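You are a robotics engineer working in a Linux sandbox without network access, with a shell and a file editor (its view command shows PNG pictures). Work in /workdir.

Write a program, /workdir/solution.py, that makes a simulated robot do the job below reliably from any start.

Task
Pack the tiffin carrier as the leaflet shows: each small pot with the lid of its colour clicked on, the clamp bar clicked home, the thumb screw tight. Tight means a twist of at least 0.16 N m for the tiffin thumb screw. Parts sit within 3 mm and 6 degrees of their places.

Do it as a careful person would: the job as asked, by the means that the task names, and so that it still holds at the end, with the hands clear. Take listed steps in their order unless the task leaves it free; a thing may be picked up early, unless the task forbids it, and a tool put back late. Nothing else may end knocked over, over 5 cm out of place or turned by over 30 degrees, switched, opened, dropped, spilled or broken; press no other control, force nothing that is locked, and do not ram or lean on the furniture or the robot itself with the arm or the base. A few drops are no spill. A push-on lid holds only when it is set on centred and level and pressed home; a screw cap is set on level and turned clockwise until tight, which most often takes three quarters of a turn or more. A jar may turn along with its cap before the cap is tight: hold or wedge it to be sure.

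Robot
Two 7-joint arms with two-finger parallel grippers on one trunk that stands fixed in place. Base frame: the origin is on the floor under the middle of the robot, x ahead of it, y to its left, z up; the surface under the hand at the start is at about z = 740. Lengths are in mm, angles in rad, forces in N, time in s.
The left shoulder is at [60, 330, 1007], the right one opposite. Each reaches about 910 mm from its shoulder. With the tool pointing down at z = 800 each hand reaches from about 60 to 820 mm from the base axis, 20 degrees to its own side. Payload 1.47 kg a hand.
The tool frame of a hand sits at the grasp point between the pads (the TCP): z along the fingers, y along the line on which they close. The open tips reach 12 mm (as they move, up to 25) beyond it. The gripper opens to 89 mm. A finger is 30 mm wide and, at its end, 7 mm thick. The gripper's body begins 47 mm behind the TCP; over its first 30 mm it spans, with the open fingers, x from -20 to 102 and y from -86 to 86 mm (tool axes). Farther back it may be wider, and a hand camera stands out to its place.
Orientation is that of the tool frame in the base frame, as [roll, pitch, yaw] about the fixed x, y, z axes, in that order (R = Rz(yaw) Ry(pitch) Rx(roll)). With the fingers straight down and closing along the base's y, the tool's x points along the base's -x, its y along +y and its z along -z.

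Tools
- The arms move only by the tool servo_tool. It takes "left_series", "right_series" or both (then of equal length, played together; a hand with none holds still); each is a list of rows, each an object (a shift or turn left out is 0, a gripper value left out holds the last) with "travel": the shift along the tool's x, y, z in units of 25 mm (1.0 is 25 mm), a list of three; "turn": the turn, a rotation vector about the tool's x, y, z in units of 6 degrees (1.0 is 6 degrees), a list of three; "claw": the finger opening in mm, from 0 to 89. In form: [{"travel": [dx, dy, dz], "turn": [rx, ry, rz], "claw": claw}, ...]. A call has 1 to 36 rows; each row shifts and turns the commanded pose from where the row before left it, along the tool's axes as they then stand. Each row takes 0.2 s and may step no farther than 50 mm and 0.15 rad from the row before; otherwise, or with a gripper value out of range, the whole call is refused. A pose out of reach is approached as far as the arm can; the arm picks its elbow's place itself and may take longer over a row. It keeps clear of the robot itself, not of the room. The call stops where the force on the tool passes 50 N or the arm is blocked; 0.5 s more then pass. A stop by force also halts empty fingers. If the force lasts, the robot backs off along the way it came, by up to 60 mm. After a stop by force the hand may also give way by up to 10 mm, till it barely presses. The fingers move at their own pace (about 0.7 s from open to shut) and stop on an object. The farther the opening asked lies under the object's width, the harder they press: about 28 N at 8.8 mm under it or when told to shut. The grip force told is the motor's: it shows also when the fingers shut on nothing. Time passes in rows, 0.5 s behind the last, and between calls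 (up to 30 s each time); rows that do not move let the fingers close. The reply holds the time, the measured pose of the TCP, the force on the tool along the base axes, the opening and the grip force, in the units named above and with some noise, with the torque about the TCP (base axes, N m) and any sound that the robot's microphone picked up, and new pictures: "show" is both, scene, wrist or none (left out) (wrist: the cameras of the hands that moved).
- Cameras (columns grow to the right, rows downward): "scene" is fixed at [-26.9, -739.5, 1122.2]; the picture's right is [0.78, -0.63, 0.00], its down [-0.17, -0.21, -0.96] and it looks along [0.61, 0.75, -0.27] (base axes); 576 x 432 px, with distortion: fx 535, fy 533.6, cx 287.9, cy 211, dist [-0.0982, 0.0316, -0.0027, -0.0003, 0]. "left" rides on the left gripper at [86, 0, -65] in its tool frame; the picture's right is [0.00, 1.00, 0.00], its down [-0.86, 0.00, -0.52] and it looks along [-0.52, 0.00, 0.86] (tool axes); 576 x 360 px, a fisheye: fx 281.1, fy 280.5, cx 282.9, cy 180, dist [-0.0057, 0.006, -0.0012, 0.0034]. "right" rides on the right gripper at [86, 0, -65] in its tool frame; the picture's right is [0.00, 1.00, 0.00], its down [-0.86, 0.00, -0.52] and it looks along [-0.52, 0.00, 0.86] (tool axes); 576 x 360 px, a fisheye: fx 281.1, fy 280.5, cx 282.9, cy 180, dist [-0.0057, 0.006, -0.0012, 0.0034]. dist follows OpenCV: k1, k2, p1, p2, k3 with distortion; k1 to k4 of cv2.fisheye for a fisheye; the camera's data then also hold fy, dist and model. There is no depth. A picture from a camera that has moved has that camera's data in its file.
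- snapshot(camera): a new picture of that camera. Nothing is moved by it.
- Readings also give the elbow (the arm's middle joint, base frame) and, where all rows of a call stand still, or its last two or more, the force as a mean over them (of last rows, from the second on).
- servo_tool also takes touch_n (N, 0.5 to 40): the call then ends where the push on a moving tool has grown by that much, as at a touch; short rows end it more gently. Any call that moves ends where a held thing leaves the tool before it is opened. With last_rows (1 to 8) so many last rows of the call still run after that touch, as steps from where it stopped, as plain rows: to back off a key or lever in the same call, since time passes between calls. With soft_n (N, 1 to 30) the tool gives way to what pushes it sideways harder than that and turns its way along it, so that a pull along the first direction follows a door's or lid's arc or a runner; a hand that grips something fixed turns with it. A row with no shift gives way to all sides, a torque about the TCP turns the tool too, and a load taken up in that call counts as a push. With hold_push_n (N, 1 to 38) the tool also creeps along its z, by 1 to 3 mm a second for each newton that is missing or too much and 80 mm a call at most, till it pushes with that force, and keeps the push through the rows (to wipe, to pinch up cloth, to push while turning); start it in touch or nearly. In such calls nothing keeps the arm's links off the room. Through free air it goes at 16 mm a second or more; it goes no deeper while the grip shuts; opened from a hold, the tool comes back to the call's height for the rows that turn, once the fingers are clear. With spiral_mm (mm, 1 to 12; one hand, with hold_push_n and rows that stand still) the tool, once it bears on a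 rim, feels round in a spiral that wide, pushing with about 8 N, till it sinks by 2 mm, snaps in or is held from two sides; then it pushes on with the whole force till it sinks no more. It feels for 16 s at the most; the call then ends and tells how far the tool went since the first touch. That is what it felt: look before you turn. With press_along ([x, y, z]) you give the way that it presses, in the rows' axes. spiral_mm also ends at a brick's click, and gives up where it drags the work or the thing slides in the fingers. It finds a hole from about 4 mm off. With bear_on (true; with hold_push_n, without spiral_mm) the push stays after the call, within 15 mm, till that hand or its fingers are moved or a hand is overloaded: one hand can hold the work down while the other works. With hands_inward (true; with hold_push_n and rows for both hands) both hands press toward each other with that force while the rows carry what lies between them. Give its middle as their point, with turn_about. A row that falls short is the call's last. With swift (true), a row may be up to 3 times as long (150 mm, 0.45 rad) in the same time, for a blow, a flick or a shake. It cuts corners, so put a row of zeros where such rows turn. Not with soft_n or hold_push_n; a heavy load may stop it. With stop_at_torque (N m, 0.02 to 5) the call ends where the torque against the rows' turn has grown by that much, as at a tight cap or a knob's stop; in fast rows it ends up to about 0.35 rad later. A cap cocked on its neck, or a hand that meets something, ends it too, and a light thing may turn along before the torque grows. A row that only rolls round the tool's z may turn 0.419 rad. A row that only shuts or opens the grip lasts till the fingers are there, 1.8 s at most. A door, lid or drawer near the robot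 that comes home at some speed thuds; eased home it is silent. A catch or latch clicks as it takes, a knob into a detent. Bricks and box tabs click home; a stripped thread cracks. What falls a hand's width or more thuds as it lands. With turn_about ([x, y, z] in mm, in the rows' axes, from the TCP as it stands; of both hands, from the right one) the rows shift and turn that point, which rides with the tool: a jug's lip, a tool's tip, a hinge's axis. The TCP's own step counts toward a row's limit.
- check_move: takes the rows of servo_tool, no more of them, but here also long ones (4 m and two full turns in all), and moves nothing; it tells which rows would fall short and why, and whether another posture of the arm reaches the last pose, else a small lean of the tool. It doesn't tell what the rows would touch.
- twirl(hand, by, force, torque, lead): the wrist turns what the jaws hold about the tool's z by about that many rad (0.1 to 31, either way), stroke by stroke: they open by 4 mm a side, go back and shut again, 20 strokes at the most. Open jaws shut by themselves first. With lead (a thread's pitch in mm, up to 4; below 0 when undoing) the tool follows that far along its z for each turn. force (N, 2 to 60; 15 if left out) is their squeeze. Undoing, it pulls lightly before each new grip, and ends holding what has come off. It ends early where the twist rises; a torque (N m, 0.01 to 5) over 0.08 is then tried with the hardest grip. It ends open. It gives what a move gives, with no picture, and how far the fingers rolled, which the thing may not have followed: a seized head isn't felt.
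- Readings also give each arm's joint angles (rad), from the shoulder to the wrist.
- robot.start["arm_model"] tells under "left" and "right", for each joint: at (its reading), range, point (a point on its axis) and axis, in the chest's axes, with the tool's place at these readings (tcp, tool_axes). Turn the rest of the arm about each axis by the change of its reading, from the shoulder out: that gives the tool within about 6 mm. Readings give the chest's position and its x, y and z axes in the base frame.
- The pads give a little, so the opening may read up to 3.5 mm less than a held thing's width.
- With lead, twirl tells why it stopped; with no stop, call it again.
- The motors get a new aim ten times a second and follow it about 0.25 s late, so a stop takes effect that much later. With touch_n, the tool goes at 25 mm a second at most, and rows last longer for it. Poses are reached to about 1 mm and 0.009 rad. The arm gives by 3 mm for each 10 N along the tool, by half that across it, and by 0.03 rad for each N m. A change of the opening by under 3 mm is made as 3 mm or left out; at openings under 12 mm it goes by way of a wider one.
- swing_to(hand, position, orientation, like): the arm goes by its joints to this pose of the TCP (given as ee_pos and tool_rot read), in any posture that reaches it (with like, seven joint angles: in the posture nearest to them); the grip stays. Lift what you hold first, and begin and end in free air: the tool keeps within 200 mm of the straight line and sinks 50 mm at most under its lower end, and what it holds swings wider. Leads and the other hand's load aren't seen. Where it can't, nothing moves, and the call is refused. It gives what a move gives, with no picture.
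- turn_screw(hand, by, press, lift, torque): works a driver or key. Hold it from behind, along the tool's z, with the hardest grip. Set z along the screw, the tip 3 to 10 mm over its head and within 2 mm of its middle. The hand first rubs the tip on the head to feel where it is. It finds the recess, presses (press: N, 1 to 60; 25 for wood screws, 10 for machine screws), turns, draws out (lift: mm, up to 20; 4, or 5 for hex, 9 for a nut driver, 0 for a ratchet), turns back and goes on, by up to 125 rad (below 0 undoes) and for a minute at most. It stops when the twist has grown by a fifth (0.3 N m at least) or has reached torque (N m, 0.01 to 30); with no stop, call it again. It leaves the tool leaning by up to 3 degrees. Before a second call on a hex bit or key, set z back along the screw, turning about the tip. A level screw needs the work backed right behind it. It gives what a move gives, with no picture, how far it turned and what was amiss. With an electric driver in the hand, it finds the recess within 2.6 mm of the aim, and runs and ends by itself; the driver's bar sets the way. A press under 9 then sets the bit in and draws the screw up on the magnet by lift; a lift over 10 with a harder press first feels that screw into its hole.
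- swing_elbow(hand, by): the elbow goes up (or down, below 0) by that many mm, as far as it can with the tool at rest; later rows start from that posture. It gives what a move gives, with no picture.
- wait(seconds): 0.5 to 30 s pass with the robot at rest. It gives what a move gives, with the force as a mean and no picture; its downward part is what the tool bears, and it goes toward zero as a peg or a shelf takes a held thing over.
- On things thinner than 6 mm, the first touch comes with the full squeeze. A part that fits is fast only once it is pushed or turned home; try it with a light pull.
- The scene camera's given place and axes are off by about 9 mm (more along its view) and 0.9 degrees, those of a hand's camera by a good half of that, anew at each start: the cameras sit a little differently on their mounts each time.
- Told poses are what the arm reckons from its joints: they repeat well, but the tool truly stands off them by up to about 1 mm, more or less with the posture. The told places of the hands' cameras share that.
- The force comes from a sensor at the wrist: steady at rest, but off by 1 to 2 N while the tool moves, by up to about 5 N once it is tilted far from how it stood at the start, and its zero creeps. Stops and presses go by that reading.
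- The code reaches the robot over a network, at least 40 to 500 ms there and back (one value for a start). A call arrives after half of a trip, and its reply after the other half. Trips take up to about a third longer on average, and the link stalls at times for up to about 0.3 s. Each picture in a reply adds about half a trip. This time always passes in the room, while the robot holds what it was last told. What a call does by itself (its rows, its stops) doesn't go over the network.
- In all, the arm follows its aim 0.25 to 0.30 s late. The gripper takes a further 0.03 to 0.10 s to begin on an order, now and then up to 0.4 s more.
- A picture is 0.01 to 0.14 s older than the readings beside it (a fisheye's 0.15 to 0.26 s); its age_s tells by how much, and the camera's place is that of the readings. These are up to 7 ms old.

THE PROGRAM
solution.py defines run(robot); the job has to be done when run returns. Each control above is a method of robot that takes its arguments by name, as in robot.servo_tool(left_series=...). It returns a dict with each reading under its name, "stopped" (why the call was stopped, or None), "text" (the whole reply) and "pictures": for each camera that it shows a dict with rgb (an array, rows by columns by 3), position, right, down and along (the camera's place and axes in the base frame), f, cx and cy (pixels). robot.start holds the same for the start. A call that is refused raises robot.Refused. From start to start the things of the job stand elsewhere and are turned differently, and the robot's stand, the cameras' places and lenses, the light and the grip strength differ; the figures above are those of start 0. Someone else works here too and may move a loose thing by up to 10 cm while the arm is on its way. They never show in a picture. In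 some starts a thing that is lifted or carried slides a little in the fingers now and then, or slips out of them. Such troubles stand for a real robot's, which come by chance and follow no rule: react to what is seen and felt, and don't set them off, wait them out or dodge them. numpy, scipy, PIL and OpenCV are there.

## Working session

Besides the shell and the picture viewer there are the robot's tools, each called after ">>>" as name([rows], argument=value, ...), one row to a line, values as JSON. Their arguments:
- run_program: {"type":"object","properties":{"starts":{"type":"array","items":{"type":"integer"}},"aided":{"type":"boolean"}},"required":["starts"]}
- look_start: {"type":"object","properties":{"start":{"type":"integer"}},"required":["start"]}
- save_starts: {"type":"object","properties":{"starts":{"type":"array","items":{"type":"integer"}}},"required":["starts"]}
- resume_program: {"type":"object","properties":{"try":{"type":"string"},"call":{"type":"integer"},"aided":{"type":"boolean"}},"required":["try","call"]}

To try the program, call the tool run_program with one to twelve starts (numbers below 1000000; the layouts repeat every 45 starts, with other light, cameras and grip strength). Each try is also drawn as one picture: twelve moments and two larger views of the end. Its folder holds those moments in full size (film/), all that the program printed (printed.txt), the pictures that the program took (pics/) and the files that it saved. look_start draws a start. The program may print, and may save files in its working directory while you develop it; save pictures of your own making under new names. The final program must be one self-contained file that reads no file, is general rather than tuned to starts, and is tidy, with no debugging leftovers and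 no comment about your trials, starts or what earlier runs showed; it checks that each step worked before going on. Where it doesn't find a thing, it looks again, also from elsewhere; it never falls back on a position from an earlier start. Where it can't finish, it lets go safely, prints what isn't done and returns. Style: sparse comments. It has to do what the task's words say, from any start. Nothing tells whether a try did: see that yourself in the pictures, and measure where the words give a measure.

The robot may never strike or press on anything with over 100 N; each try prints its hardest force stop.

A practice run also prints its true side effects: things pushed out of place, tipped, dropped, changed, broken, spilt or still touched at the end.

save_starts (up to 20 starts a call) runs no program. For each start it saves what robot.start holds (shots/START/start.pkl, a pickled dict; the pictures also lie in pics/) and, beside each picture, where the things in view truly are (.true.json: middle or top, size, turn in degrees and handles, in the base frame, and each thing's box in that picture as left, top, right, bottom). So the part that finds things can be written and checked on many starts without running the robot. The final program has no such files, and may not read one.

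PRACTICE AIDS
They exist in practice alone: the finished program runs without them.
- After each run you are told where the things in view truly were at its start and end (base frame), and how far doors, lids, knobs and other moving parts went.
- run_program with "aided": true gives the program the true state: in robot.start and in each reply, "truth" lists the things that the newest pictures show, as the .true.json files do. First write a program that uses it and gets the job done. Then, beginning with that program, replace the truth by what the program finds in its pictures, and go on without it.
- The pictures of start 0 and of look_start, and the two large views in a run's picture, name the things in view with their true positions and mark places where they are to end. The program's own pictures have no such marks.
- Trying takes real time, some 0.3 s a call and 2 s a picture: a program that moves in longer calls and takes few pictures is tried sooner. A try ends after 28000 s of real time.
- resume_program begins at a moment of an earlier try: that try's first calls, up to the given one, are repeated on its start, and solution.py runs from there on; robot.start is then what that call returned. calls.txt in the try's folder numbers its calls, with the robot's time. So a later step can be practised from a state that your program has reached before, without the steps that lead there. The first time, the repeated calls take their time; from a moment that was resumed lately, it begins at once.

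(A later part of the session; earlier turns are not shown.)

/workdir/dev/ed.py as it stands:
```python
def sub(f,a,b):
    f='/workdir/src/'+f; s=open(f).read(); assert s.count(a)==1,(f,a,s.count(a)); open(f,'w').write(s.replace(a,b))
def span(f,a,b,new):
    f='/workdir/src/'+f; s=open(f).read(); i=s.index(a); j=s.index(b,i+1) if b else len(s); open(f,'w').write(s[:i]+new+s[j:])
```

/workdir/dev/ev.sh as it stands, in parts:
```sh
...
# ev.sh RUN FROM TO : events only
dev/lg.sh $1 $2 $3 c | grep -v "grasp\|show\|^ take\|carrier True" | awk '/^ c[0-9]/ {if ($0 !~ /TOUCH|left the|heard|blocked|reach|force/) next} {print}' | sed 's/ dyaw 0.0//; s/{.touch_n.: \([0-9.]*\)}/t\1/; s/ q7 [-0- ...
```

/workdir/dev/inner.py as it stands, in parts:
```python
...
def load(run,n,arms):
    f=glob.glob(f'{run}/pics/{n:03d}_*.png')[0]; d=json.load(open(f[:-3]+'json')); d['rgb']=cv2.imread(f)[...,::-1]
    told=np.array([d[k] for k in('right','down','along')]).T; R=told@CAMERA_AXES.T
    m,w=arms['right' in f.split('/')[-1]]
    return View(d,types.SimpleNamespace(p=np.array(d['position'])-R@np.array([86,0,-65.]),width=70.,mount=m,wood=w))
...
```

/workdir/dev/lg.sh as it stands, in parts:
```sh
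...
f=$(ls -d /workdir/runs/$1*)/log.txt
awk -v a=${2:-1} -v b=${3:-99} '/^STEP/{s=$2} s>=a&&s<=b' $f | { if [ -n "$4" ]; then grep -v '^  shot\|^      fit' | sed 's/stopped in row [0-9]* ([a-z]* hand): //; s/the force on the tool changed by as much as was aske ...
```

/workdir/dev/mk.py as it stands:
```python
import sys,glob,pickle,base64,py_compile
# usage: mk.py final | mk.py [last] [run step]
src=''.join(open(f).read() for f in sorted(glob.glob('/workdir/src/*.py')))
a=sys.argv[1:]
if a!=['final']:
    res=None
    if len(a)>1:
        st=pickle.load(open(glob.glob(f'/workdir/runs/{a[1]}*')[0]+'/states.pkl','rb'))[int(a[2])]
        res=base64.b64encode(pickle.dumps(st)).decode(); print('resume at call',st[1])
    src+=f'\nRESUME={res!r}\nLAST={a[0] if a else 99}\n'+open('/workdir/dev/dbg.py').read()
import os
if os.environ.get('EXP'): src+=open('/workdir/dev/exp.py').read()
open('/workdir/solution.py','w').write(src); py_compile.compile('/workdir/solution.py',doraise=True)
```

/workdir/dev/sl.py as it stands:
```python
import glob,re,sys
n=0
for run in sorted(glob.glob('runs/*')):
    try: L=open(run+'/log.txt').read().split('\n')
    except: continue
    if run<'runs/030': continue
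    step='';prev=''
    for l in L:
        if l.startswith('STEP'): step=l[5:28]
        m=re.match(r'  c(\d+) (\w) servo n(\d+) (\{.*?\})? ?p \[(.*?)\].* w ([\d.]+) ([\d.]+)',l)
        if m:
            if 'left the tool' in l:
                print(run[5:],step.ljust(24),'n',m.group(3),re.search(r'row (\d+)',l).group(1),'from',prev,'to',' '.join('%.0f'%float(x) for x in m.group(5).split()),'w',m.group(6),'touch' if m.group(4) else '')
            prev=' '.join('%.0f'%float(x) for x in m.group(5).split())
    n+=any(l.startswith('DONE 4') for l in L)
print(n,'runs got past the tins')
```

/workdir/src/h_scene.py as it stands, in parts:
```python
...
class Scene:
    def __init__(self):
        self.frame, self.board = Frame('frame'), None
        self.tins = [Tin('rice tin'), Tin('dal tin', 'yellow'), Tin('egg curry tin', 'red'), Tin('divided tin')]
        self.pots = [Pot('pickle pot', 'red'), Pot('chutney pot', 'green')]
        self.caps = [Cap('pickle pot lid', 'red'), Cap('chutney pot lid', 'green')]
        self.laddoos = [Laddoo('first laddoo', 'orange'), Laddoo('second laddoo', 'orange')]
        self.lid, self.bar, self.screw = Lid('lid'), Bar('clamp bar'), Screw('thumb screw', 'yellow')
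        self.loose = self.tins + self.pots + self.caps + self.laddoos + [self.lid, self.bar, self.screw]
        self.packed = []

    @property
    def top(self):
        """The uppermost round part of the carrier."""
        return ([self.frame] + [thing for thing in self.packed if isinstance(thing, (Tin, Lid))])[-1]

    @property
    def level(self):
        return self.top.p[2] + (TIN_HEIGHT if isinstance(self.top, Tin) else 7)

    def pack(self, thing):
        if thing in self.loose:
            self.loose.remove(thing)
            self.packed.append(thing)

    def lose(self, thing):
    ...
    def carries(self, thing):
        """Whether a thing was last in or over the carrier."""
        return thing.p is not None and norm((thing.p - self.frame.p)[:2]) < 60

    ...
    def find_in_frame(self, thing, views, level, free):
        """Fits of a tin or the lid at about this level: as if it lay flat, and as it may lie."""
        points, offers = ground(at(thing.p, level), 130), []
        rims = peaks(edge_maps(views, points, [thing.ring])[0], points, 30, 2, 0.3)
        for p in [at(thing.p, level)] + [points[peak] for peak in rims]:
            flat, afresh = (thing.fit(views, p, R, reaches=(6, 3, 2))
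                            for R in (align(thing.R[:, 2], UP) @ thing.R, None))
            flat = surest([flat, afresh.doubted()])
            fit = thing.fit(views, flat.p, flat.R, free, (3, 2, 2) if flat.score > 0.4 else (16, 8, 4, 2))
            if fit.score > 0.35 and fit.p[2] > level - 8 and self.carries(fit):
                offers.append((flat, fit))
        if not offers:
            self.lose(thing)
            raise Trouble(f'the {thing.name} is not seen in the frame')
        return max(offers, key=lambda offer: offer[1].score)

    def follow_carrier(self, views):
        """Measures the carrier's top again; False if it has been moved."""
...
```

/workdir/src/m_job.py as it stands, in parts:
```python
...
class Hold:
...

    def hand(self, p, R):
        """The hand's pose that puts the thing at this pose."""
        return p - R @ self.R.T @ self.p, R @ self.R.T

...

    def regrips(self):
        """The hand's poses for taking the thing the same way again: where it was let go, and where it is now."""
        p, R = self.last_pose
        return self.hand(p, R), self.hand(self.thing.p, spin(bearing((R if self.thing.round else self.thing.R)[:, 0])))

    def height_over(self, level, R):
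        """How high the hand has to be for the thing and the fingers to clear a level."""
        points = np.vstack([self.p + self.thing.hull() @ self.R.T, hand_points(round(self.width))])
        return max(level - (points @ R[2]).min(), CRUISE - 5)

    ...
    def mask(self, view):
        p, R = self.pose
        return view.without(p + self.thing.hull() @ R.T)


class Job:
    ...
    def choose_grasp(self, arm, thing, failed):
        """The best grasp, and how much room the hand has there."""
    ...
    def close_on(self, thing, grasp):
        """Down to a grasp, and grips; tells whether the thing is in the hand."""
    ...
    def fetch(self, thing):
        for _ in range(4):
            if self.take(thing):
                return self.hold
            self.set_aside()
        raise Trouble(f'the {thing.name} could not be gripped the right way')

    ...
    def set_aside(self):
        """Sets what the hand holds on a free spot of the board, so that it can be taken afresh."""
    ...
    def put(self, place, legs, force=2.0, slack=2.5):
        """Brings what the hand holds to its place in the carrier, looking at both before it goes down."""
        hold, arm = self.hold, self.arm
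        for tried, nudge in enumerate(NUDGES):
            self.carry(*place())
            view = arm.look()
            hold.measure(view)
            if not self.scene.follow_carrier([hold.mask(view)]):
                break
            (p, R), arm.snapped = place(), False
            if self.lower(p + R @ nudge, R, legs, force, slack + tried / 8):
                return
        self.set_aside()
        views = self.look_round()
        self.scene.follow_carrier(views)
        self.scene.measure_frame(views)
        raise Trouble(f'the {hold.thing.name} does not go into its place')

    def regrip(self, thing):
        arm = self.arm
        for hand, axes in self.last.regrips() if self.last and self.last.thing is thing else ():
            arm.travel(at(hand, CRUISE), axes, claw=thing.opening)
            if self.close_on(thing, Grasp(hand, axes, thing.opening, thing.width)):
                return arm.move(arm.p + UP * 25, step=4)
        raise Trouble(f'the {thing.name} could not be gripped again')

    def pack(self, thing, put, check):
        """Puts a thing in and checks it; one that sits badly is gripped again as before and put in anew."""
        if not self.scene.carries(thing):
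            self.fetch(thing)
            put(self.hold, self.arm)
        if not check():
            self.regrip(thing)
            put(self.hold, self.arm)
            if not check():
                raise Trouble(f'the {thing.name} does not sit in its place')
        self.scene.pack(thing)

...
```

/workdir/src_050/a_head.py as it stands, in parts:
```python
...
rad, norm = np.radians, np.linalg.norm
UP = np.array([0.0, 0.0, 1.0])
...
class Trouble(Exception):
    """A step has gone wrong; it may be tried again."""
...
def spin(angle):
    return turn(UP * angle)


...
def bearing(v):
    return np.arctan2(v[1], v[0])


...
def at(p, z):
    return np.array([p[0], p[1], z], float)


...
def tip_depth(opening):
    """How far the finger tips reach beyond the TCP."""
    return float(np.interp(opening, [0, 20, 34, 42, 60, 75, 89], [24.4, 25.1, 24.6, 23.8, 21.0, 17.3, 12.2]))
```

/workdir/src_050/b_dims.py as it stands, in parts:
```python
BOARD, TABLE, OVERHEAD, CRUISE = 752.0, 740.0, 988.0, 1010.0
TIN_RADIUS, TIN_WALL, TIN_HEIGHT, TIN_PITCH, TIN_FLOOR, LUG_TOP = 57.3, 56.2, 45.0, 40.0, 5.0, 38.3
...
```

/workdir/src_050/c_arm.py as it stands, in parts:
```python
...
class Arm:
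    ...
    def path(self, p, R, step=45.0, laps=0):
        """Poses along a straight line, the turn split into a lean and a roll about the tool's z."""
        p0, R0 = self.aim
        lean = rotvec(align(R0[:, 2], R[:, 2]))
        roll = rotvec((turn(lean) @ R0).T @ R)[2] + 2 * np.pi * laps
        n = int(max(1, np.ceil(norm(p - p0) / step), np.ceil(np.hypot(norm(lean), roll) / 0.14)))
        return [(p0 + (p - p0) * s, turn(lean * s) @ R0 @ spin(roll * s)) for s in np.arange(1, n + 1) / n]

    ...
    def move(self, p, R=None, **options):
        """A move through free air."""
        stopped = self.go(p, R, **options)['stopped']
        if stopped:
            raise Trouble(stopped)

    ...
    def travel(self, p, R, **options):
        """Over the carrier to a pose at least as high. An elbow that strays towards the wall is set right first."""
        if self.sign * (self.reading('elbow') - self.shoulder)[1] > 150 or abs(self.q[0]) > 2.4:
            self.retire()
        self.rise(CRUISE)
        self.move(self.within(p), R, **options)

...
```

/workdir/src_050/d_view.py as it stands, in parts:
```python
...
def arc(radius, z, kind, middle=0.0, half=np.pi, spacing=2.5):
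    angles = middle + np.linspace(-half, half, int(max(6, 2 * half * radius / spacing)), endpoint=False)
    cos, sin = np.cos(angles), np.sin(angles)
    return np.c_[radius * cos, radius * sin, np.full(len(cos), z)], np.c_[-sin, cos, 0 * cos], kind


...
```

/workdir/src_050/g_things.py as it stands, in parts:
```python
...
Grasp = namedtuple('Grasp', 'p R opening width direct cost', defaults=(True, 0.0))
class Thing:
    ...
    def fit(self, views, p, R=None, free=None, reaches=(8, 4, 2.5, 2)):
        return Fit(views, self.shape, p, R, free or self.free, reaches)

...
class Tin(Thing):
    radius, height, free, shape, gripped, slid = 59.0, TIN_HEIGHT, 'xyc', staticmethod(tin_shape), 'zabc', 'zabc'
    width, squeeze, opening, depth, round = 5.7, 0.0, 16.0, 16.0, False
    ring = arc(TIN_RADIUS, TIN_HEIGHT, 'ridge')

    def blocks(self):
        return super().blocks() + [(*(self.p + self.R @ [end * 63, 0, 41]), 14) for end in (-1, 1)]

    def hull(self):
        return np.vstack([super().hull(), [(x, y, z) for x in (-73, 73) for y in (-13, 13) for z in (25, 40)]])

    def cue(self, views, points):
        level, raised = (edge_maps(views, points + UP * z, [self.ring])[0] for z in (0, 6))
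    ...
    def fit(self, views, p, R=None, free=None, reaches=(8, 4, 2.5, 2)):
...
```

```bash
cd /workdir && python3 - <<'E'
import sys; sys.path.insert(0,'dev')
from ed import *
sub('g_things.py',"""    radius, height, free, shape, gripped, slid = 59.0, TIN_HEIGHT, 'xyc', staticmethod(tin_shape), 'zabc', 'zabc'
    width, squeeze, opening, depth, round = 5.7, 0.0, 16.0, 16.0, False
    ring = arc(TIN_RADIUS, TIN_HEIGHT, 'ridge')
""","""    radius, height, free, shape, gripped, slid = 59.0, TIN_HEIGHT, 'xyc', staticmethod(tin_shape), 'zabc', 'zab'
    width, squeeze, opening, round = 5.7, 0.0, 16.0, False
    ring = arc(TIN_RADIUS, TIN_HEIGHT, 'ridge')

    def __init__(self, name, filled, colour=None):
        super().__init__(name, colour)
        self.depth = TIN_HEIGHT - filled - 2
""")
sub('h_scene.py',"""[Tin('rice tin'), Tin('dal tin', 'yellow'), Tin('egg curry tin', 'red'), Tin('divided tin')]""",
"""[Tin('rice tin', 27), Tin('dal tin', 21, 'yellow'), Tin('egg curry tin', 23, 'red'),
                     Tin('divided tin', 19)]""")
sub('m_job.py',"""    def hand(self, p, R):
""","""    @property
    def slipping(self):
        \"\"\"Whether a tin has slid so far that only its rim is left between the fingers.\"\"\"
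        return isinstance(self.thing, Tin) and tip_depth(self.width) + TIN_HEIGHT - self.p[2] < 8

    def hand(self, p, R):
""")
sub('m_job.py',"if not self.scene.follow_carrier([hold.mask(view)]):","if hold.slipping or not self.scene.follow_carrier([hold.mask(view)]):")
span('m_job.py',"    def regrips(self):","    def height_over(",'''    def regrips(self):
        """Grasps for taking the thing the same way again: where it was let go, and where it is now."""
        thing, (p, R) = self.thing, self.last_pose
        poses = (p, R), (thing.p, spin(bearing((R if thing.round else thing.R)[:, 0])))
        return [Grasp(*self.hand(*pose), thing.opening, thing.width) for pose in poses]

''')
span('m_job.py',"    def regrip(self, thing):","    def pack(self, thing, put, check):",'''    def regrip(self, thing):
        """Takes a thing out of the carrier: a tin wherever there is room, else the way it was put in."""
        arm = self.arm
        grasps = [self.choose_grasp(arm, thing, [])[0]] if isinstance(thing, Tin) else []
        for grasp in grasps + (self.last.regrips() if self.last and self.last.thing is thing else []):
            arm.travel(at(grasp.p, CRUISE), grasp.R, claw=grasp.opening)
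            if self.close_on(thing, grasp):
                arm.move(arm.p + UP * 25, step=4)
                if not grasp.direct:
                    self.set_aside()
                    self.fetch(thing)
                return
        raise Trouble(f'the {thing.name} could not be gripped again')

''')
sub('m_job.py','''"""Puts a thing in and checks it; one that sits badly is gripped again as before and put in anew."""''','''"""Puts a thing in and checks it; one that sits badly is taken out and put in anew."""''')
E
cat dev/exp.py | head -30; cat > dev/exp.py <<'E'

_restore=restore
def restore(job,d):
    _restore(job,d); job.scene.tins[0].p=np.array([449.9,137.9,752.]); job.scene.tins[0].R=spin(rad(-74)); job.arm=job.left
E
EXP=1 python3 dev/mk.py 5 050_start98 1; awk 'length>120{print FILENAME": "FNR": "length}' src/*.py; sed -n 86,92p runs/050_start98/calls.txt | cut -c1-150
```

```text
def experiment(job,lid):
    rng=np.random.default_rng(1)
    for k in range(18):
        i=k//9; t=job.scene.laddoos[i]; angle=SIDES[i]+np.pi/2; u=job.outward(angle); v=np.cross(UP,u)
        job.find_inside(t,laddoo_shape,job.compartment(angle)[2]); p0=t.p-job.compartment(angle)
        goal=np.zeros(3) if norm(p0)>1.8 else 2.8*heading(rng.uniform(0,6.28))
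        off=goal-p0
        job.draw(t,1.6*off)
        job.find_inside(t,laddoo_shape,job.compartment(angle)[2]); p1=t.p-job.compartment(angle)
        f=lambda p:'%.1f,%.1f'%(p@u,p@v)
        both('X',i,'from',f(p0),'goal',f(goal),'to',f(p1),'gain %.2f miss %.1f'%((p1-p0)@off/(off@off),norm(p1-goal)))
Job.set_lid=experiment
resume at call 47
86 220.6 s servo_tool
87 222.0 s servo_tool
88 224.1 s servo_tool
89 225.9 s servo_tool
90 230.7 s servo_tool
91 231.6 s servo_tool
92 233.8 s servo_tool
```

>>> resume_program(try="runs/050_start98", call=89, aided=true)

```text
start 98: the program ran to its end; ended at 558 s after 125 calls; force stops 0; side effects: none; picture: runs/051_start98/film.png
truly, at the start (base frame, mm): rice tin middle [527.0, 309.0, 774.0], turned 69.0 degrees; dal tin middle [552.0, 552.0, 774.0], turned 177.0 degrees; egg curry tin middle [363.0, 532.0, 774.0], turned -128.0 degrees; divided tin middle [331.0, 307.0, 774.0], turned 16.0 degrees; chutney pot middle [396.0, 13.0, 764.0], turned -5.0 degrees; laddoo middle [385.0, -76.0, 768.0], turned -32.0 degrees; pickle pot middle [286.0, -81.0, 764.0], turned 24.0 degrees; laddoo middle [308.0, 72.0, 768.0], turned -46.0 degrees; tiffin lid middle [559.0, -22.0, 765.0], turned -151.0 degrees; chutney pot lid middle [340.0, 170.0, 758.0], turned 29.0 degrees; pickle pot lid middle [283.0, -216.0, 758.0], turned -34.0 degrees; tiffin clamp bar middle [485.0, -205.0, 770.0], turned -90.0 degrees; tiffin thumb screw middle [440.0, -254.0, 767.0], turned -27.0 degrees; tiffin frame middle [450.0, 140.0, 856.0], turned -90.0 degrees; tiffin parts board middle [400.0, 140.0, 757.0], turned -90.0 degrees; tiffin leaflet middle [784.0, 107.0, 873.0], turned -96.0 degrees
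truly, at the end (base frame, mm): rice tin middle [438.0, 122.0, 780.0], turned -106.0 degrees; dal tin middle [438.0, 122.0, 820.0], turned -106.0 degrees; egg curry tin middle [438.0, 122.0, 860.0], turned -106.0 degrees; divided tin middle [437.0, 121.0, 900.0], turned 73.0 degrees; chutney pot middle [396.0, 13.0, 764.0], turned -5.0 degrees; laddoo middle [385.0, -76.0, 768.0], turned -32.0 degrees; pickle pot middle [286.0, -81.0, 764.0], turned 24.0 degrees; laddoo middle [308.0, 72.0, 768.0], turned -46.0 degrees; tiffin lid middle [559.0, -22.0, 765.0], turned -151.0 degrees; chutney pot lid middle [236.0, 250.0, 758.0], turned 50.0 degrees; pickle pot lid middle [283.0, -216.0, 758.0], turned -34.0 degrees; tiffin clamp bar middle [485.0, -205.0, 770.0], turned -90.0 degrees; tiffin thumb screw middle [441.0, -252.0, 767.0], turned 62.0 degrees; tiffin frame middle [437.0, 121.0, 856.0], turned -106.0 degrees; tiffin parts board middle [400.0, 140.0, 757.0], turned -90.0 degrees
  !! TROUBLE 60 stopped in row 4 (left hand): the held thing left the tool; the commanded pose is now the measured o
Trouble: stopped in row 4 (left hand): the held thing left the tool; the commanded pose is now the measured one
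  !! TROUBLE 121 stopped in row 4 (left hand): the held thing left the tool; the commanded pose is now the measured o
Trouble: stopped in row 4 (left hand): the held thing left the tool; the commanded pose is now the measured one
steps done 5 calls 172 shots 28 416s
```

```bash
cd /workdir; grep -v "  shot\|      fit" runs/051_start98/log.txt | sed 's/stopped in row \([0-9]*\) (left hand): the force.*/STOP \1/; s/ E[-0-9,]* / /; s/ q7 [-0-9.]*//' | cut -c1-170 | sed -n 1,62p; cat > dev/mvd.py <<'E'
import sys,pickle,glob,numpy as np
for run in sorted(glob.glob('runs/'+sys.argv[1]+'*')):
    last={}
    for s in pickle.load(open(run+'/shots.pkl','rb')):
        for t in s['truth'] or []:
            if sys.argv[2] in t['name']:
                c=np.array(t['centre'])
                if t['name'] not in last or np.abs(c-last[t['name']]).max()>2: print(s['tag'],t['name'],c,t['tilt']); last[t['name']]=c
E
python3 dev/mvd.py 051 "chutney pot lid"
```

```text
STEP 1 the rice tin in the frame
  c48 l servo n21  p [ 430.   175.1 1009.5] yaw 120 lean 0 F [-0.2 -0.3  0.2] T0.00 w 69.9 0.1  
  c49 l servo n1 {'show': 'wrist'} p [ 430.   175.3 1009.8] yaw 120 lean 0 F [-0.3 -0.4  0.2] T0.00 w 69.9 0.1  
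  c50 l servo n8  p [ 409.9  140.5 1010.1] yaw -180 lean 0 F [ 0.2 -0.8 -0.5] T0.00 w 69.9 0.1  
  c51 l servo n1 {'show': 'wrist'} p [ 410.   140.7 1010.2] yaw -180 lean 0 F [ 0.3 -0.7 -0.5] T0.00 w 69.9 0.0  
    take frame [438.3 124.2 752. ] err [-0.7  0.2  0. ] dyaw 0.1 tilt 0/0 sc 0.64 n 954
    take rice tin [429.5 126.4 758.3] err [-0.5  0.4  0.8] dyaw -0.1 tilt 0/0 sc 0.92 n 384
    nested False (array([429.7, 126.1, 757.4]), array([-0.5,  0.5]), np.float32(0.98)) [429.5 126.4 758.3] err [-0.5  0.4  0.8] dyaw -0.1 tilt 0/0
     grasp rice tin [375.  112.9 811.9] yaw 104 lean 0 True 5.7 room 7.2
  c52 l servo n10  p [ 375.   113.3 1009.4] yaw 104 lean 0 F [ 0.2 -0.2 -0.3] T0.00 w 20.4 0.0  
  c53 l servo n35 {'touch_n': 8} p [375.2 113.1 834.6] yaw 104 lean 0 F [-0.3 -0.4  0. ] T0.00 w 20.4 0.0  
  c54 l servo n8 {'touch_n': 5} p [375.6 112.5 811.2] yaw 104 lean 0 F [ 0.  -0.1  1.7] T0.02 w 20.4 0.1  
  c55 l servo n1  p [375.6 112.5 811.2] yaw 104 lean 0 F [0.3 0.3 1.1] T0.02 w 20.4 0.4  
  c56 l servo n1  p [374.  113.1 811.2] yaw 104 lean 0 F [-0.2 -0.3  0.5] T0.00 w 20.4 0.0  
  c57 l servo n1  p [375.4 112.8 811.4] yaw 104 lean 0 F [-0.1 -0.7 -0.2] T0.00 w 20.4 0.1  
  c58 l servo n1  p [375.4 112.7 811.3] yaw 104 lean 0 F [-0.3 -0.8 -0.2] T0.05 w 5.2 26.9  
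  c59 l servo n7  p [374.8 113.  835.7] yaw 104 lean 0 F [ 0.1 -0.5 -3.2] T0.00 w 5.2 26.6  
  c60 l servo n7  p [374.8 113.3 939.7] yaw 104 lean 0 F [ 0.1 -0.5 -0.2] T0.00 w 0.0 19.8 stopped in row 4 (left hand): the held thing left the tool; the commanded pose 
  !! TROUBLE 60 stopped in row 4 (left hand): the held thing left the tool; the commanded pose is now the measured o
  c61 l servo n6  p [ 374.6  113.6 1010.5] yaw 104 lean 0 F [ 0.  -0.3  0.1] T-0.01 w 0.0 20.2  
STEP 1 the rice tin in the frame
  c62 l servo n2  p [ 418.5  159.3 1010.2] yaw 120 lean 0 F [-0.1 -0.5 -0.1] T0.00 w 69.9 0.0  
  c63 l servo n1 {'show': 'wrist'} p [ 418.1  159.  1010. ] yaw 120 lean 0 F [-0.1 -0.2 -0.8] T-0.01 w 69.9 0.0  
  c64 l servo n8  p [ 398.3  124.6 1009.7] yaw -180 lean 0 F [-0.3 -0.4 -0.3] T0.00 w 69.9 0.1  
  c65 l servo n1 {'show': 'wrist'} p [ 398.4  124.5 1009.7] yaw 180 lean 0 F [-0.1 -0.3 -0.4] T0.00 w 69.9 0.0  
    take frame [436.  119.8 752. ] err [-1.  -0.2  0. ] dyaw -0.8 tilt 0/0 sc 0.78 n 954
    take rice tin [393.5 123.  758.3] err [-0.5  0.   0.8] dyaw 0.4 tilt 0/0 sc 0.94 n 384
    nested False (array([393.1, 123.2, 756.9]), array([-0. , -0.2]), np.float32(1.0)) [393.5 123.  758.3] err [-0.5  0.   0.8] dyaw 0.4 tilt 0/0
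     grasp rice tin [346.   92.9 811.9] yaw 122 lean 0 True 5.7 room 9.8
  c66 l servo n8  p [ 346.3   92.8 1010.1] yaw 122 lean 0 F [-0.1 -0.6 -0.2] T-0.01 w 20.4 0.1  
  c67 l servo n35 {'touch_n': 8} p [346.3  93.  834.1] yaw 122 lean 0 F [-0.7 -0.6  0.1] T0.00 w 20.4 0.0  
  c68 l servo n8 {'touch_n': 5} p [346.2  93.1 812.2] yaw 122 lean 0 F [ 0.1 -0.3 -0.6] T0.00 w 20.4 0.0  
  c69 l servo n1  p [346.3  93.1 812.4] yaw 122 lean 0 F [-0.3 -0.2 -0.2] T0.03 w 5.2 27.2  
  c70 l servo n7  p [346.   92.5 837.3] yaw 122 lean 0 F [-0.1 -0.4 -3.4] T-0.01 w 5.2 26.9  
  c71 l servo n7  p [ 345.9   93.9 1042.5] yaw 122 lean 0 F [ 0.2 -0.3 -3.6] T-0.02 w 5.2 26.9  
  c72 l servo n8  p [ 387.5  148.7 1042.9] yaw 59 lean 0 F [ 0.  -1.  -3.5] T-0.01 w 5.2 27.0  
  c73 l servo n1 {'show': 'wrist'} p [ 387.5  148.7 1043.1] yaw 59 lean 0 F [-0.1 -0.8 -3.2] T0.00 w 5.2 27.2  
    hold rice tin [  0.  -56.1  54.2] ax [-0.5  0.6] [436.  120.2 988.9] err [-0.2 -1.5  0.4] dyaw -1.2 tilt 1/1
    carrier True frame [436.  119.8 752. ] err [-1.  -0.2  0. ] dyaw -0.8 tilt 0/0
  c74 l servo n9 {'touch_n': 4.5} p [ 387.8  148.5 1018.7] yaw 59 lean 1 F [ 0.2 -0.7 -3.1] T0.00 w 5.2 26.7  
  c75 l servo n12 {'touch_n': 3.5} p [ 387.8  148.4 1007.2] yaw 59 lean 1 F [ 0.  -0.2 -3.2] T0.00 w 5.2 27.4  
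  c76 l servo n36 {'touch_n': 4.5} p [387.1 150.5 899.3] yaw 59 lean 1 F [ 0.4 -1.1 -3.2] T-0.04 w 5.2 27.1  
  c77 l servo n26 {'touch_n': 4.5} p [387.5 148.8 820.8] yaw 59 lean 1 F [ 0.3 -0.4 -3.2] T0.00 w 5.2 27.1  
  c78 l servo n21 {'touch_n': 3} p [389.2 148.5 813.3] yaw 59 lean 1 F [-0.1 -0.4 -1.5] T0.00 w 5.2 27.1 STOP 15
    lower True want [436.  119.8 758.3] got [437.1 120.1 758.6]
  c79 l servo n1  p [389.3 148.4 813.5] yaw 59 lean 1 F [-0.1 -0.5 -0.1] T0.00 w 16.0 0.0  
  c80 l servo n17  p [ 389.   148.  1010.6] yaw 59 lean 1 F [ 0.1 -0.2 -0.4] T-0.01 w 16.0 0.0  
  c81 l servo n8  p [ 416.4  154.2 1010. ] yaw 120 lean 0 F [-0.7  0.2 -0.1] T0.00 w 69.5 0.0  
  c82 l servo n1 {'show': 'wrist'} p [ 416.3  154.3 1009.9] yaw 120 lean 0 F [-0.2 -0.5 -0.6] T0.00 w 69.5 0.0  
  c83 l servo n8  p [ 396.4  119.7 1010.5] yaw 180 lean 0 F [-0.4 -0.3 -0.3] T0.01 w 69.5 0.1  
  c84 l servo n1 {'show': 'wrist'} p [ 396.3  119.8 1010.5] yaw 180 lean 0 F [-0.5 -0.3 -0.3] T0.00 w 69.5 0.0  
    take frame [435.6 120.9 752. ] err [-0.4 -0.1  0. ] dyaw -0.7 tilt 0/0 sc 0.59 n 954
    take rice tin [437.6 121.9 758.3] err [-0.4  0.9  0.8] dyaw 0.3 tilt 0/0 sc 0.82 n 384
    nested True (array([436.4, 121.9, 755.9]), array([ 1.5, -0.1]), np.float32(0.84)) [437.6 121.9 758.3] err [-0.4  0.9  0.8] dyaw 0.3 tilt 0/0
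DONE 1 call 84 134s [437.6 121.9 758.3] err [-0.4  0.9  0.8] dyaw 0.3 tilt 0/0
STEP 2 the dal tin in the frame
     grasp dal tin [539.6 606.6 799.6] yaw -168 lean 0 True 5.7 room 16.8
  c85 l servo n12  p [ 540.4  607.3 1009.9] yaw -168 lean 0 F [ 0.4 -1.  -0.1] T-0.01 w 19.6 0.0  
  c86 l servo n1 {'show': 'wrist'} p [ 540.   606.2 1009.8] yaw -168 lean 0 F [ 0.5 -0.5 -0.3] T0.00 w 19.6 0.1  
    take dal tin [551.7 552.3 752. ] err [-0.3  0.3  0.5] dyaw 0.3 tilt 0/0 sc 1.00 n 192
     grasp dal tin [539.7 607.2 799.6] yaw -168 lean 0 True 5.7 room 16.7
  c87 l servo n3  p [540.2 606.9 894.9] yaw -168 lean 0 F [-0.5 -0.7 -0.3] T0.00 w 19.6 0.0  
c49 chutney pot lid [340. 170. 758.] 0
c63 chutney pot lid [236. 250. 758.] 0
```

```bash
cd /workdir && python3 - <<'E'
import sys; sys.path.insert(0,'dev')
from ed import *
sub('h_scene.py',"fit.p[2] > level - 8 and self.carries(fit):","fit.p[2] > level - 8 and norm((fit.p - self.frame.p)[:2]) < 90:")
E
grep -B3 "left the tool" runs/051_start98/log.txt | grep -v TROUBLE | cut -c1-140 | tail -5; python3 dev/mk.py; rm -rf src_052; cp -r src src_052
```

```text
--
  c118 l servo n1  p [318.5 566.3 801.9] yaw -127 lean 0 F [-0.2  0.1 -0.5] T0.00 w 19.6 0.0 q7 0.3 E72,362,1302  
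  c119 l servo n1  p [318.3 566.1 801.8] yaw -128 lean 0 F [-0.4 -0.4  0.1] T-0.01 w 19.6 0.0 q7 0.2 E74,362,1302  
  c120 l servo n1  p [318.3 566.2 801.9] yaw -128 lean 0 F [-0.4  0.2 -0.2] T0.00 w 5.6 27.4 q7 0.2 E72,361,1303  
  c121 l servo n4  p [317.9 565.9 826.8] yaw -128 lean 0 F [ 0.2 -0.7 -0.4] T0.00 w 0.0 23.1 q7 0.3 E47,357,1302 stopped in row 4 (left hand
```

>>> run_program(starts=[98,105,91,92,94,95,96,99], aided=true)

```text
start 98: the program ran to its end; ended at 1156 s after 500 calls; force stops 0; side effects: none; picture: runs/052_start98/film.png
truly, at the start (base frame, mm): rice tin middle [527.0, 309.0, 774.0], turned 69.0 degrees; dal tin middle [552.0, 552.0, 774.0], turned 177.0 degrees; egg curry tin middle [363.0, 532.0, 774.0], turned -128.0 degrees; divided tin middle [331.0, 307.0, 774.0], turned 16.0 degrees; chutney pot middle [396.0, 13.0, 764.0], turned -5.0 degrees; laddoo middle [385.0, -76.0, 768.0], turned -32.0 degrees; pickle pot middle [286.0, -81.0, 764.0], turned 24.0 degrees; laddoo middle [308.0, 72.0, 768.0], turned -46.0 degrees; tiffin lid middle [559.0, -22.0, 765.0], turned -151.0 degrees; chutney pot lid middle [340.0, 170.0, 758.0], turned 29.0 degrees; pickle pot lid middle [283.0, -216.0, 758.0], turned -34.0 degrees; tiffin clamp bar middle [485.0, -205.0, 770.0], turned -90.0 degrees; tiffin thumb screw middle [440.0, -254.0, 767.0], turned -27.0 degrees; tiffin frame middle [450.0, 140.0, 856.0], turned -90.0 degrees; tiffin parts board middle [400.0, 140.0, 757.0], turned -90.0 degrees; tiffin leaflet middle [784.0, 107.0, 873.0], turned -96.0 degrees
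truly, at the end (base frame, mm): rice tin middle [449.0, 141.0, 780.0], turned -92.0 degrees; dal tin middle [449.0, 142.0, 820.0], turned 89.0 degrees; egg curry tin middle [450.0, 142.0, 860.0], turned -92.0 degrees; divided tin middle [450.0, 141.0, 900.0], turned 89.0 degrees; laddoo middle [450.0, 109.0, 899.0], turned 27.0 degrees; pickle pot middle [416.0, 142.0, 895.0], turned 26.0 degrees; laddoo middle [451.0, 175.0, 899.0], turned -17.0 degrees; tiffin lid middle [449.0, 141.0, 931.0], turned 159.0 degrees; pickle pot lid middle [416.0, 142.0, 904.0], turned -48.0 degrees; tiffin clamp bar middle [450.0, 142.0, 957.0], turned -92.0 degrees; tiffin thumb screw middle [450.0, 142.0, 964.0], turned -47.0 degrees; tiffin frame middle [450.0, 142.0, 856.0], turned -92.0 degrees; tiffin parts board middle [400.0, 140.0, 757.0], turned -90.0 degrees
  !! set_aside
steps done 17 calls 500 shots 107 1473s

start 105: the program ran to its end; ended at 1158 s after 485 calls; force stops 0; side effects: none; picture: runs/052_start105/film.png
truly, at the start (base frame, mm): rice tin middle [535.0, 165.0, 774.0], turned -90.0 degrees; dal tin middle [568.0, 319.0, 774.0], turned 8.0 degrees; egg curry tin middle [349.0, 383.0, 774.0], turned -71.0 degrees; divided tin middle [350.0, 155.0, 774.0], turned 82.0 degrees; chutney pot middle [413.0, -122.0, 764.0], turned -93.0 degrees; laddoo middle [301.0, -62.0, 768.0], turned 34.0 degrees; pickle pot middle [462.0, -395.0, 764.0], turned -173.0 degrees; laddoo middle [375.0, -296.0, 768.0], turned -89.0 degrees; tiffin lid middle [535.0, -190.0, 765.0], turned -90.0 degrees; chutney pot lid middle [319.0, -310.0, 758.0], turned -26.0 degrees; pickle pot lid middle [368.0, -55.0, 758.0], turned -79.0 degrees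; tiffin clamp bar middle [535.0, -355.0, 770.0], turned -90.0 degrees; tiffin thumb screw middle [364.0, -468.0, 759.0], turned -95.0 degrees; tiffin frame middle [500.0, -10.0, 856.0], turned -90.0 degrees; tiffin parts board middle [450.0, -10.0, 757.0], turned -90.0 degrees; tiffin leaflet middle [834.0, -21.0, 873.0], turned -102.0 degrees
truly, at the end (base frame, mm): rice tin middle [498.0, -11.0, 780.0], turned -92.0 degrees; dal tin middle [497.0, -11.0, 820.0], turned 89.0 degrees; egg curry tin middle [497.0, -11.0, 860.0], turned -92.0 degrees; divided tin middle [497.0, -11.0, 900.0], turned 88.0 degrees; chutney pot middle [530.0, -12.0, 895.0], turned -95.0 degrees; laddoo middle [497.0, 24.0, 899.0], turned 82.0 degrees; pickle pot middle [463.0, -10.0, 895.0], turned -173.0 degrees; laddoo middle [496.0, -44.0, 899.0], turned -1.0 degrees; tiffin lid middle [497.0, -10.0, 932.0], turned -101.0 degrees; chutney pot lid middle [530.0, -12.0, 904.0], turned -27.0 degrees; tiffin clamp bar middle [498.0, -12.0, 957.0], turned 88.0 degrees; tiffin thumb screw middle [498.0, -12.0, 964.0], turned 3.0 degrees
  !! TROUBLE 58 stopped in row 4 (left hand): the held thing left the tool; the commanded pose is now the measured o
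Trouble: stopped in row 4 (left hand): the held thing left the tool; the commanded pose is now the measured one
  !! set_aside
steps done 17 calls 485 shots 104 1438s

start 91: the program ran to its end; ended at 1077 s after 462 calls; force stops 0; side effects: none; picture: runs/052_start91/film.png
truly, at the start (base frame, mm): rice tin middle [543.0, 249.0, 774.0], turned 177.0 degrees; dal tin middle [512.0, 433.0, 774.0], turned -154.0 degrees; egg curry tin middle [310.0, 513.0, 774.0], turned -103.0 degrees; divided tin middle [320.0, 265.0, 774.0], turned -90.0 degrees; chutney pot middle [267.0, 128.0, 764.0], turned 131.0 degrees; laddoo middle [288.0, -330.0, 768.0], turned 47.0 degrees; pickle pot middle [329.0, -164.0, 764.0], turned -161.0 degrees; laddoo middle [321.0, 9.0, 768.0], turned 168.0 degrees; tiffin lid middle [463.0, -56.0, 765.0], turned 86.0 degrees; chutney pot lid middle [247.0, 6.0, 758.0], turned 12.0 degrees; pickle pot lid middle [417.0, -276.0, 758.0], turned -28.0 degrees; tiffin clamp bar middle [485.0, -255.0, 770.0], turned -90.0 degrees; tiffin thumb screw middle [273.0, -255.0, 767.0], turned 116.0 degrees; tiffin frame middle [450.0, 90.0, 856.0], turned -90.0 degrees; tiffin parts board middle [400.0, 90.0, 757.0], turned -90.0 degrees; tiffin leaflet middle [737.0, 22.0, 873.0], turned -89.0 degrees
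truly, at the end (base frame, mm): rice tin middle [451.0, 89.0, 780.0], turned -90.0 degrees; dal tin middle [451.0, 89.0, 820.0], turned -91.0 degrees; egg curry tin middle [451.0, 89.0, 860.0], turned -90.0 degrees; divided tin middle [451.0, 89.0, 900.0], turned -91.0 degrees; chutney pot middle [484.0, 89.0, 895.0], turned 71.0 degrees; laddoo middle [450.0, 55.0, 899.0], turned 135.0 degrees; pickle pot middle [417.0, 89.0, 895.0], turned -171.0 degrees; laddoo middle [451.0, 123.0, 899.0], turned -92.0 degrees; tiffin lid middle [451.0, 89.0, 931.0], turned 55.0 degrees; chutney pot lid middle [484.0, 89.0, 904.0], turned -48.0 degrees; pickle pot lid middle [417.0, 89.0, 904.0], turned -29.0 degrees; tiffin clamp bar middle [450.0, 90.0, 957.0], turned -91.0 degrees; tiffin thumb screw middle [450.0, 90.0, 964.0], turned -72.0 degrees
steps done 17 calls 462 shots 99 1349s

start 92: the program ran to its end; ended at 1087 s after 505 calls; force stops 0; side effects: none; picture: runs/052_start92/film.png
truly, at the start (base frame, mm): rice tin middle [496.0, 314.0, 774.0], turned 171.0 degrees; dal tin middle [540.0, 512.0, 774.0], turned -52.0 degrees; egg curry tin middle [329.0, 509.0, 774.0], turned -104.0 degrees; divided tin middle [320.0, 315.0, 774.0], turned -90.0 degrees; chutney pot middle [263.0, 151.0, 764.0], turned 77.0 degrees; laddoo middle [279.0, -231.0, 768.0], turned 27.0 degrees; pickle pot middle [388.0, -117.0, 764.0], turned 96.0 degrees; laddoo middle [439.0, -234.0, 768.0], turned 10.0 degrees; tiffin lid middle [485.0, -40.0, 765.0], turned -90.0 degrees; chutney pot lid middle [375.0, 12.0, 758.0], turned -106.0 degrees; pickle pot lid middle [351.0, 156.0, 758.0], turned 30.0 degrees; tiffin clamp bar middle [485.0, -205.0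, 770.0], turned -90.0 degrees; tiffin thumb screw middle [249.0, 63.0, 767.0], turned 108.0 degrees; tiffin frame middle [450.0, 140.0, 856.0], turned -90.0 degrees; tiffin parts board middle [400.0, 140.0, 757.0], turned -90.0 degrees
truly, at the end (base frame, mm): rice tin middle [448.0, 137.0, 780.0], turned -90.0 degrees; dal tin middle [448.0, 137.0, 820.0], turned -90.0 degrees; egg curry tin middle [449.0, 137.0, 860.0], turned -90.0 degrees; divided tin middle [449.0, 138.0, 900.0], turned -90.0 degrees; chutney pot middle [480.0, 137.0, 895.0], turned 18.0 degrees; laddoo middle [448.0, 106.0, 899.0], turned 97.0 degrees; pickle pot middle [415.0, 138.0, 895.0], turned 96.0 degrees; laddoo middle [449.0, 172.0, 899.0], turned -170.0 degrees; tiffin lid middle [448.0, 137.0, 931.0], turned -120.0 degrees; chutney pot lid middle [480.0, 137.0, 904.0], turned -115.0 degrees; tiffin clamp bar middle [449.0, 139.0, 957.0], turned -90.0 degrees; tiffin thumb screw middle [449.0, 139.0, 964.0], turned -69.0 degrees; tiffin frame middle [449.0, 139.0, 856.0], turned -90.0 degrees; tiffin parts board middle [400.0, 140.0, 757.0], turned -90.0 degrees
  !! set_aside
  !! set_aside
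steps done 17 calls 505 shots 104 1372s

start 94: the program ran to its end; ended at 1049 s after 490 calls; force stops 0; side effects: none; picture: runs/052_start94/film.png
truly, at the start (base frame, mm): rice tin middle [589.0, 241.0, 774.0], turned 171.0 degrees; dal tin middle [646.0, 423.0, 774.0], turned 12.0 degrees; egg curry tin middle [469.0, 506.0, 774.0], turned -76.0 degrees; divided tin middle [420.0, 265.0, 774.0], turned -90.0 degrees; chutney pot middle [353.0, 147.0, 764.0], turned -76.0 degrees; laddoo middle [345.0, -70.0, 768.0], turned -101.0 degrees; pickle pot middle [416.0, 109.0, 764.0], turned 42.0 degrees; laddoo middle [532.0, -282.0, 768.0], turned -94.0 degrees; tiffin lid middle [660.0, -91.0, 765.0], turned 116.0 degrees; chutney pot lid middle [391.0, -320.0, 758.0], turned -177.0 degrees; pickle pot lid middle [491.0, -112.0, 758.0], turned -121.0 degrees; tiffin clamp bar middle [585.0, -255.0, 770.0], turned -90.0 degrees; tiffin thumb screw middle [411.0, -61.0, 767.0], turned 127.0 degrees; tiffin frame middle [550.0, 90.0, 856.0], turned -90.0 degrees; tiffin parts board middle [500.0, 90.0, 757.0], turned -90.0 degrees
truly, at the end (base frame, mm): rice tin middle [549.0, 91.0, 780.0], turned -90.0 degrees; dal tin middle [549.0, 91.0, 820.0], turned 90.0 degrees; egg curry tin middle [549.0, 90.0, 860.0], turned 89.0 degrees; divided tin middle [549.0, 91.0, 900.0], turned -90.0 degrees; chutney pot middle [582.0, 91.0, 895.0], turned -125.0 degrees; laddoo middle [550.0, 58.0, 899.0], turned -50.0 degrees; laddoo middle [548.0, 124.0, 899.0], turned -4.0 degrees; tiffin lid middle [548.0, 91.0, 931.0], turned 65.0 degrees; chutney pot lid middle [582.0, 91.0, 904.0], turned -176.0 degrees; pickle pot lid middle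 [515.0, 91.0, 904.0], turned -139.0 degrees; tiffin clamp bar middle [549.0, 90.0, 957.0], turned -90.0 degrees; tiffin thumb screw middle [549.0, 90.0, 964.0], turned -77.0 degrees
steps done 17 calls 490 shots 104 1361s

start 95: the program ran to its end; ended at 1109 s after 514 calls; force stops 0; side effects: none; picture: runs/052_start95/film.png
truly, at the start (base frame, mm): rice tin middle [568.0, 250.0, 774.0], turned 17.0 degrees; dal tin middle [552.0, 432.0, 774.0], turned -95.0 degrees; egg curry tin middle [405.0, 516.0, 774.0], turned 97.0 degrees; divided tin middle [321.0, 242.0, 774.0], turned 89.0 degrees; chutney pot middle [378.0, -64.0, 764.0], turned 123.0 degrees; laddoo middle [441.0, -259.0, 768.0], turned -140.0 degrees; pickle pot middle [421.0, -200.0, 764.0], turned 151.0 degrees; laddoo middle [322.0, -245.0, 768.0], turned -24.0 degrees; tiffin lid middle [612.0, -82.0, 765.0], turned -131.0 degrees; chutney pot lid middle [333.0, 111.0, 758.0], turned 170.0 degrees; pickle pot lid middle [384.0, 6.0, 758.0], turned -81.0 degrees; tiffin clamp bar middle [535.0, -255.0, 770.0], turned -90.0 degrees; tiffin thumb screw middle [304.0, -297.0, 767.0], turned 8.0 degrees; tiffin frame middle [500.0, 90.0, 856.0], turned -90.0 degrees; tiffin parts board middle [450.0, 90.0, 757.0], turned -90.0 degrees
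truly, at the end (base frame, mm): rice tin middle [499.0, 89.0, 780.0], turned 86.0 degrees; dal tin middle [499.0, 90.0, 820.0], turned -94.0 degrees; egg curry tin middle [499.0, 90.0, 860.0], turned 86.0 degrees; divided tin middle [498.0, 90.0, 900.0], turned 87.0 degrees; chutney pot middle [531.0, 88.0, 895.0], turned 87.0 degrees; laddoo middle [499.0, 124.0, 899.0], turned -63.0 degrees; pickle pot middle [466.0, 92.0, 895.0], turned 119.0 degrees; laddoo middle [496.0, 58.0, 899.0], turned 53.0 degrees; tiffin lid middle [498.0, 90.0, 931.0], turned 177.0 degrees; chutney pot lid middle [531.0, 88.0, 904.0], turned 124.0 degrees; pickle pot lid middle [466.0, 92.0, 904.0], turned -63.0 degrees; tiffin clamp bar middle [499.0, 89.0, 957.0], turned -93.0 degrees; tiffin thumb screw middle [499.0, 89.0, 964.0], turned 127.0 degrees
  !! set_aside
  !! hunt thumb screw
  !! set_aside
steps done 17 calls 514 shots 113 1425s

start 96: the program ran to its end; ended at 1161 s after 463 calls; force stops 0; side effects: none; picture: runs/052_start96/film.png
truly, at the start (base frame, mm): rice tin middle [621.0, 162.0, 774.0], turned -174.0 degrees; dal tin middle [602.0, 371.0, 774.0], turned -40.0 degrees; egg curry tin middle [357.0, 369.0, 774.0], turned -100.0 degrees; divided tin middle [370.0, 165.0, 774.0], turned -90.0 degrees; chutney pot middle [326.0, 14.0, 764.0], turned -76.0 degrees; laddoo middle [432.0, -152.0, 768.0], turned 119.0 degrees; pickle pot middle [341.0, -102.0, 764.0], turned -118.0 degrees; laddoo middle [361.0, -287.0, 768.0], turned -99.0 degrees; tiffin lid middle [565.0, -192.0, 765.0], turned 146.0 degrees; chutney pot lid middle [323.0, -212.0, 758.0], turned -120.0 degrees; pickle pot lid middle [434.0, -244.0, 758.0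], turned 13.0 degrees; tiffin clamp bar middle [535.0, -355.0, 770.0], turned -90.0 degrees; tiffin thumb screw middle [304.0, -417.0, 767.0], turned 53.0 degrees; tiffin frame middle [500.0, -10.0, 856.0], turned -90.0 degrees; tiffin parts board middle [450.0, -10.0, 757.0], turned -90.0 degrees
truly, at the end (base frame, mm): rice tin middle [498.0, -11.0, 780.0], turned -90.0 degrees; dal tin middle [498.0, -11.0, 820.0], turned -90.0 degrees; egg curry tin middle [498.0, -11.0, 860.0], turned 90.0 degrees; divided tin middle [498.0, -11.0, 900.0], turned -90.0 degrees; chutney pot middle [531.0, -12.0, 895.0], turned -126.0 degrees; laddoo middle [499.0, -46.0, 899.0], turned -169.0 degrees; pickle pot middle [465.0, -12.0, 895.0], turned -128.0 degrees; laddoo middle [499.0, 23.0, 899.0], turned -10.0 degrees; tiffin lid middle [498.0, -11.0, 931.0], turned 135.0 degrees; chutney pot lid middle [531.0, -12.0, 904.0], turned -136.0 degrees; pickle pot lid middle [465.0, -12.0, 904.0], turned 3.0 degrees; tiffin clamp bar middle [499.0, -9.0, 957.0], turned 89.0 degrees; tiffin thumb screw middle [499.0, -9.0, 964.0], turned -88.0 degrees
  !! set_aside
steps done 17 calls 463 shots 102 1386s

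start 99: the program ran to its end; ended at 1086 s after 487 calls; force stops 0; side effects: none; picture: runs/052_start99/film.png
truly, at the start (base frame, mm): rice tin middle [554.0, 209.0, 774.0], turned -98.0 degrees; dal tin middle [499.0, 439.0, 774.0], turned 65.0 degrees; egg curry tin middle [298.0, 414.0, 774.0], turned 8.0 degrees; divided tin middle [288.0, 221.0, 774.0], turned -177.0 degrees; chutney pot middle [283.0, -384.0, 764.0], turned 27.0 degrees; laddoo middle [273.0, -19.0, 768.0], turned -164.0 degrees; pickle pot middle [302.0, 94.0, 764.0], turned -72.0 degrees; laddoo middle [431.0, -369.0, 768.0], turned -127.0 degrees; tiffin lid middle [461.0, -131.0, 765.0], turned 83.0 degrees; chutney pot lid middle [244.0, 41.0, 758.0], turned -13.0 degrees; pickle pot lid middle [358.0, -67.0, 758.0], turned -106.0 degrees; tiffin clamp bar middle [485.0, -305.0, 770.0], turned -90.0 degrees; tiffin thumb screw middle [364.0, -315.0, 767.0], turned -101.0 degrees; tiffin frame middle [450.0, 40.0, 856.0], turned -90.0 degrees; tiffin parts board middle [400.0, 40.0, 757.0], turned -90.0 degrees; tiffin leaflet middle [738.0, 38.0, 873.0], turned -91.0 degrees
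truly, at the end (base frame, mm): rice tin middle [449.0, 39.0, 780.0], turned -91.0 degrees; dal tin middle [448.0, 39.0, 820.0], turned 90.0 degrees; egg curry tin middle [449.0, 39.0, 860.0], turned -89.0 degrees; divided tin middle [449.0, 40.0, 900.0], turned -89.0 degrees; chutney pot middle [482.0, 40.0, 895.0], turned 39.0 degrees; laddoo middle [448.0, 73.0, 899.0], turned -44.0 degrees; pickle pot middle [416.0, 39.0, 895.0], turned -121.0 degrees; laddoo middle [450.0, 7.0, 899.0], turned -37.0 degrees; tiffin lid middle [449.0, 40.0, 931.0], turned 64.0 degrees; chutney pot lid middle [482.0, 40.0, 904.0], turned -70.0 degrees; pickle pot lid middle [416.0, 39.0, 904.0], turned -105.0 degrees; tiffin clamp bar middle [449.0, 39.0, 957.0], turned -90.0 degrees; tiffin thumb screw middle [449.0, 39.0, 964.0], turned -55.0 degrees
  !! set_aside
steps done 17 calls 487 shots 101 1383s
```

```bash
cd /workdir; python3 dev/lp.py 052 | tail -1; python3 dev/sl.py | grep 052_
```

```text
18 [33.42690364 33.59668454 33.72261006] [0.86233311 1.0206567  1.1931962 ] 0.7514996797109573 0.3794612277311537
052_start105 1 the rice tin in the f  n 4 4 from 591 167 805 to 591 167 830 w 0.0 
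```

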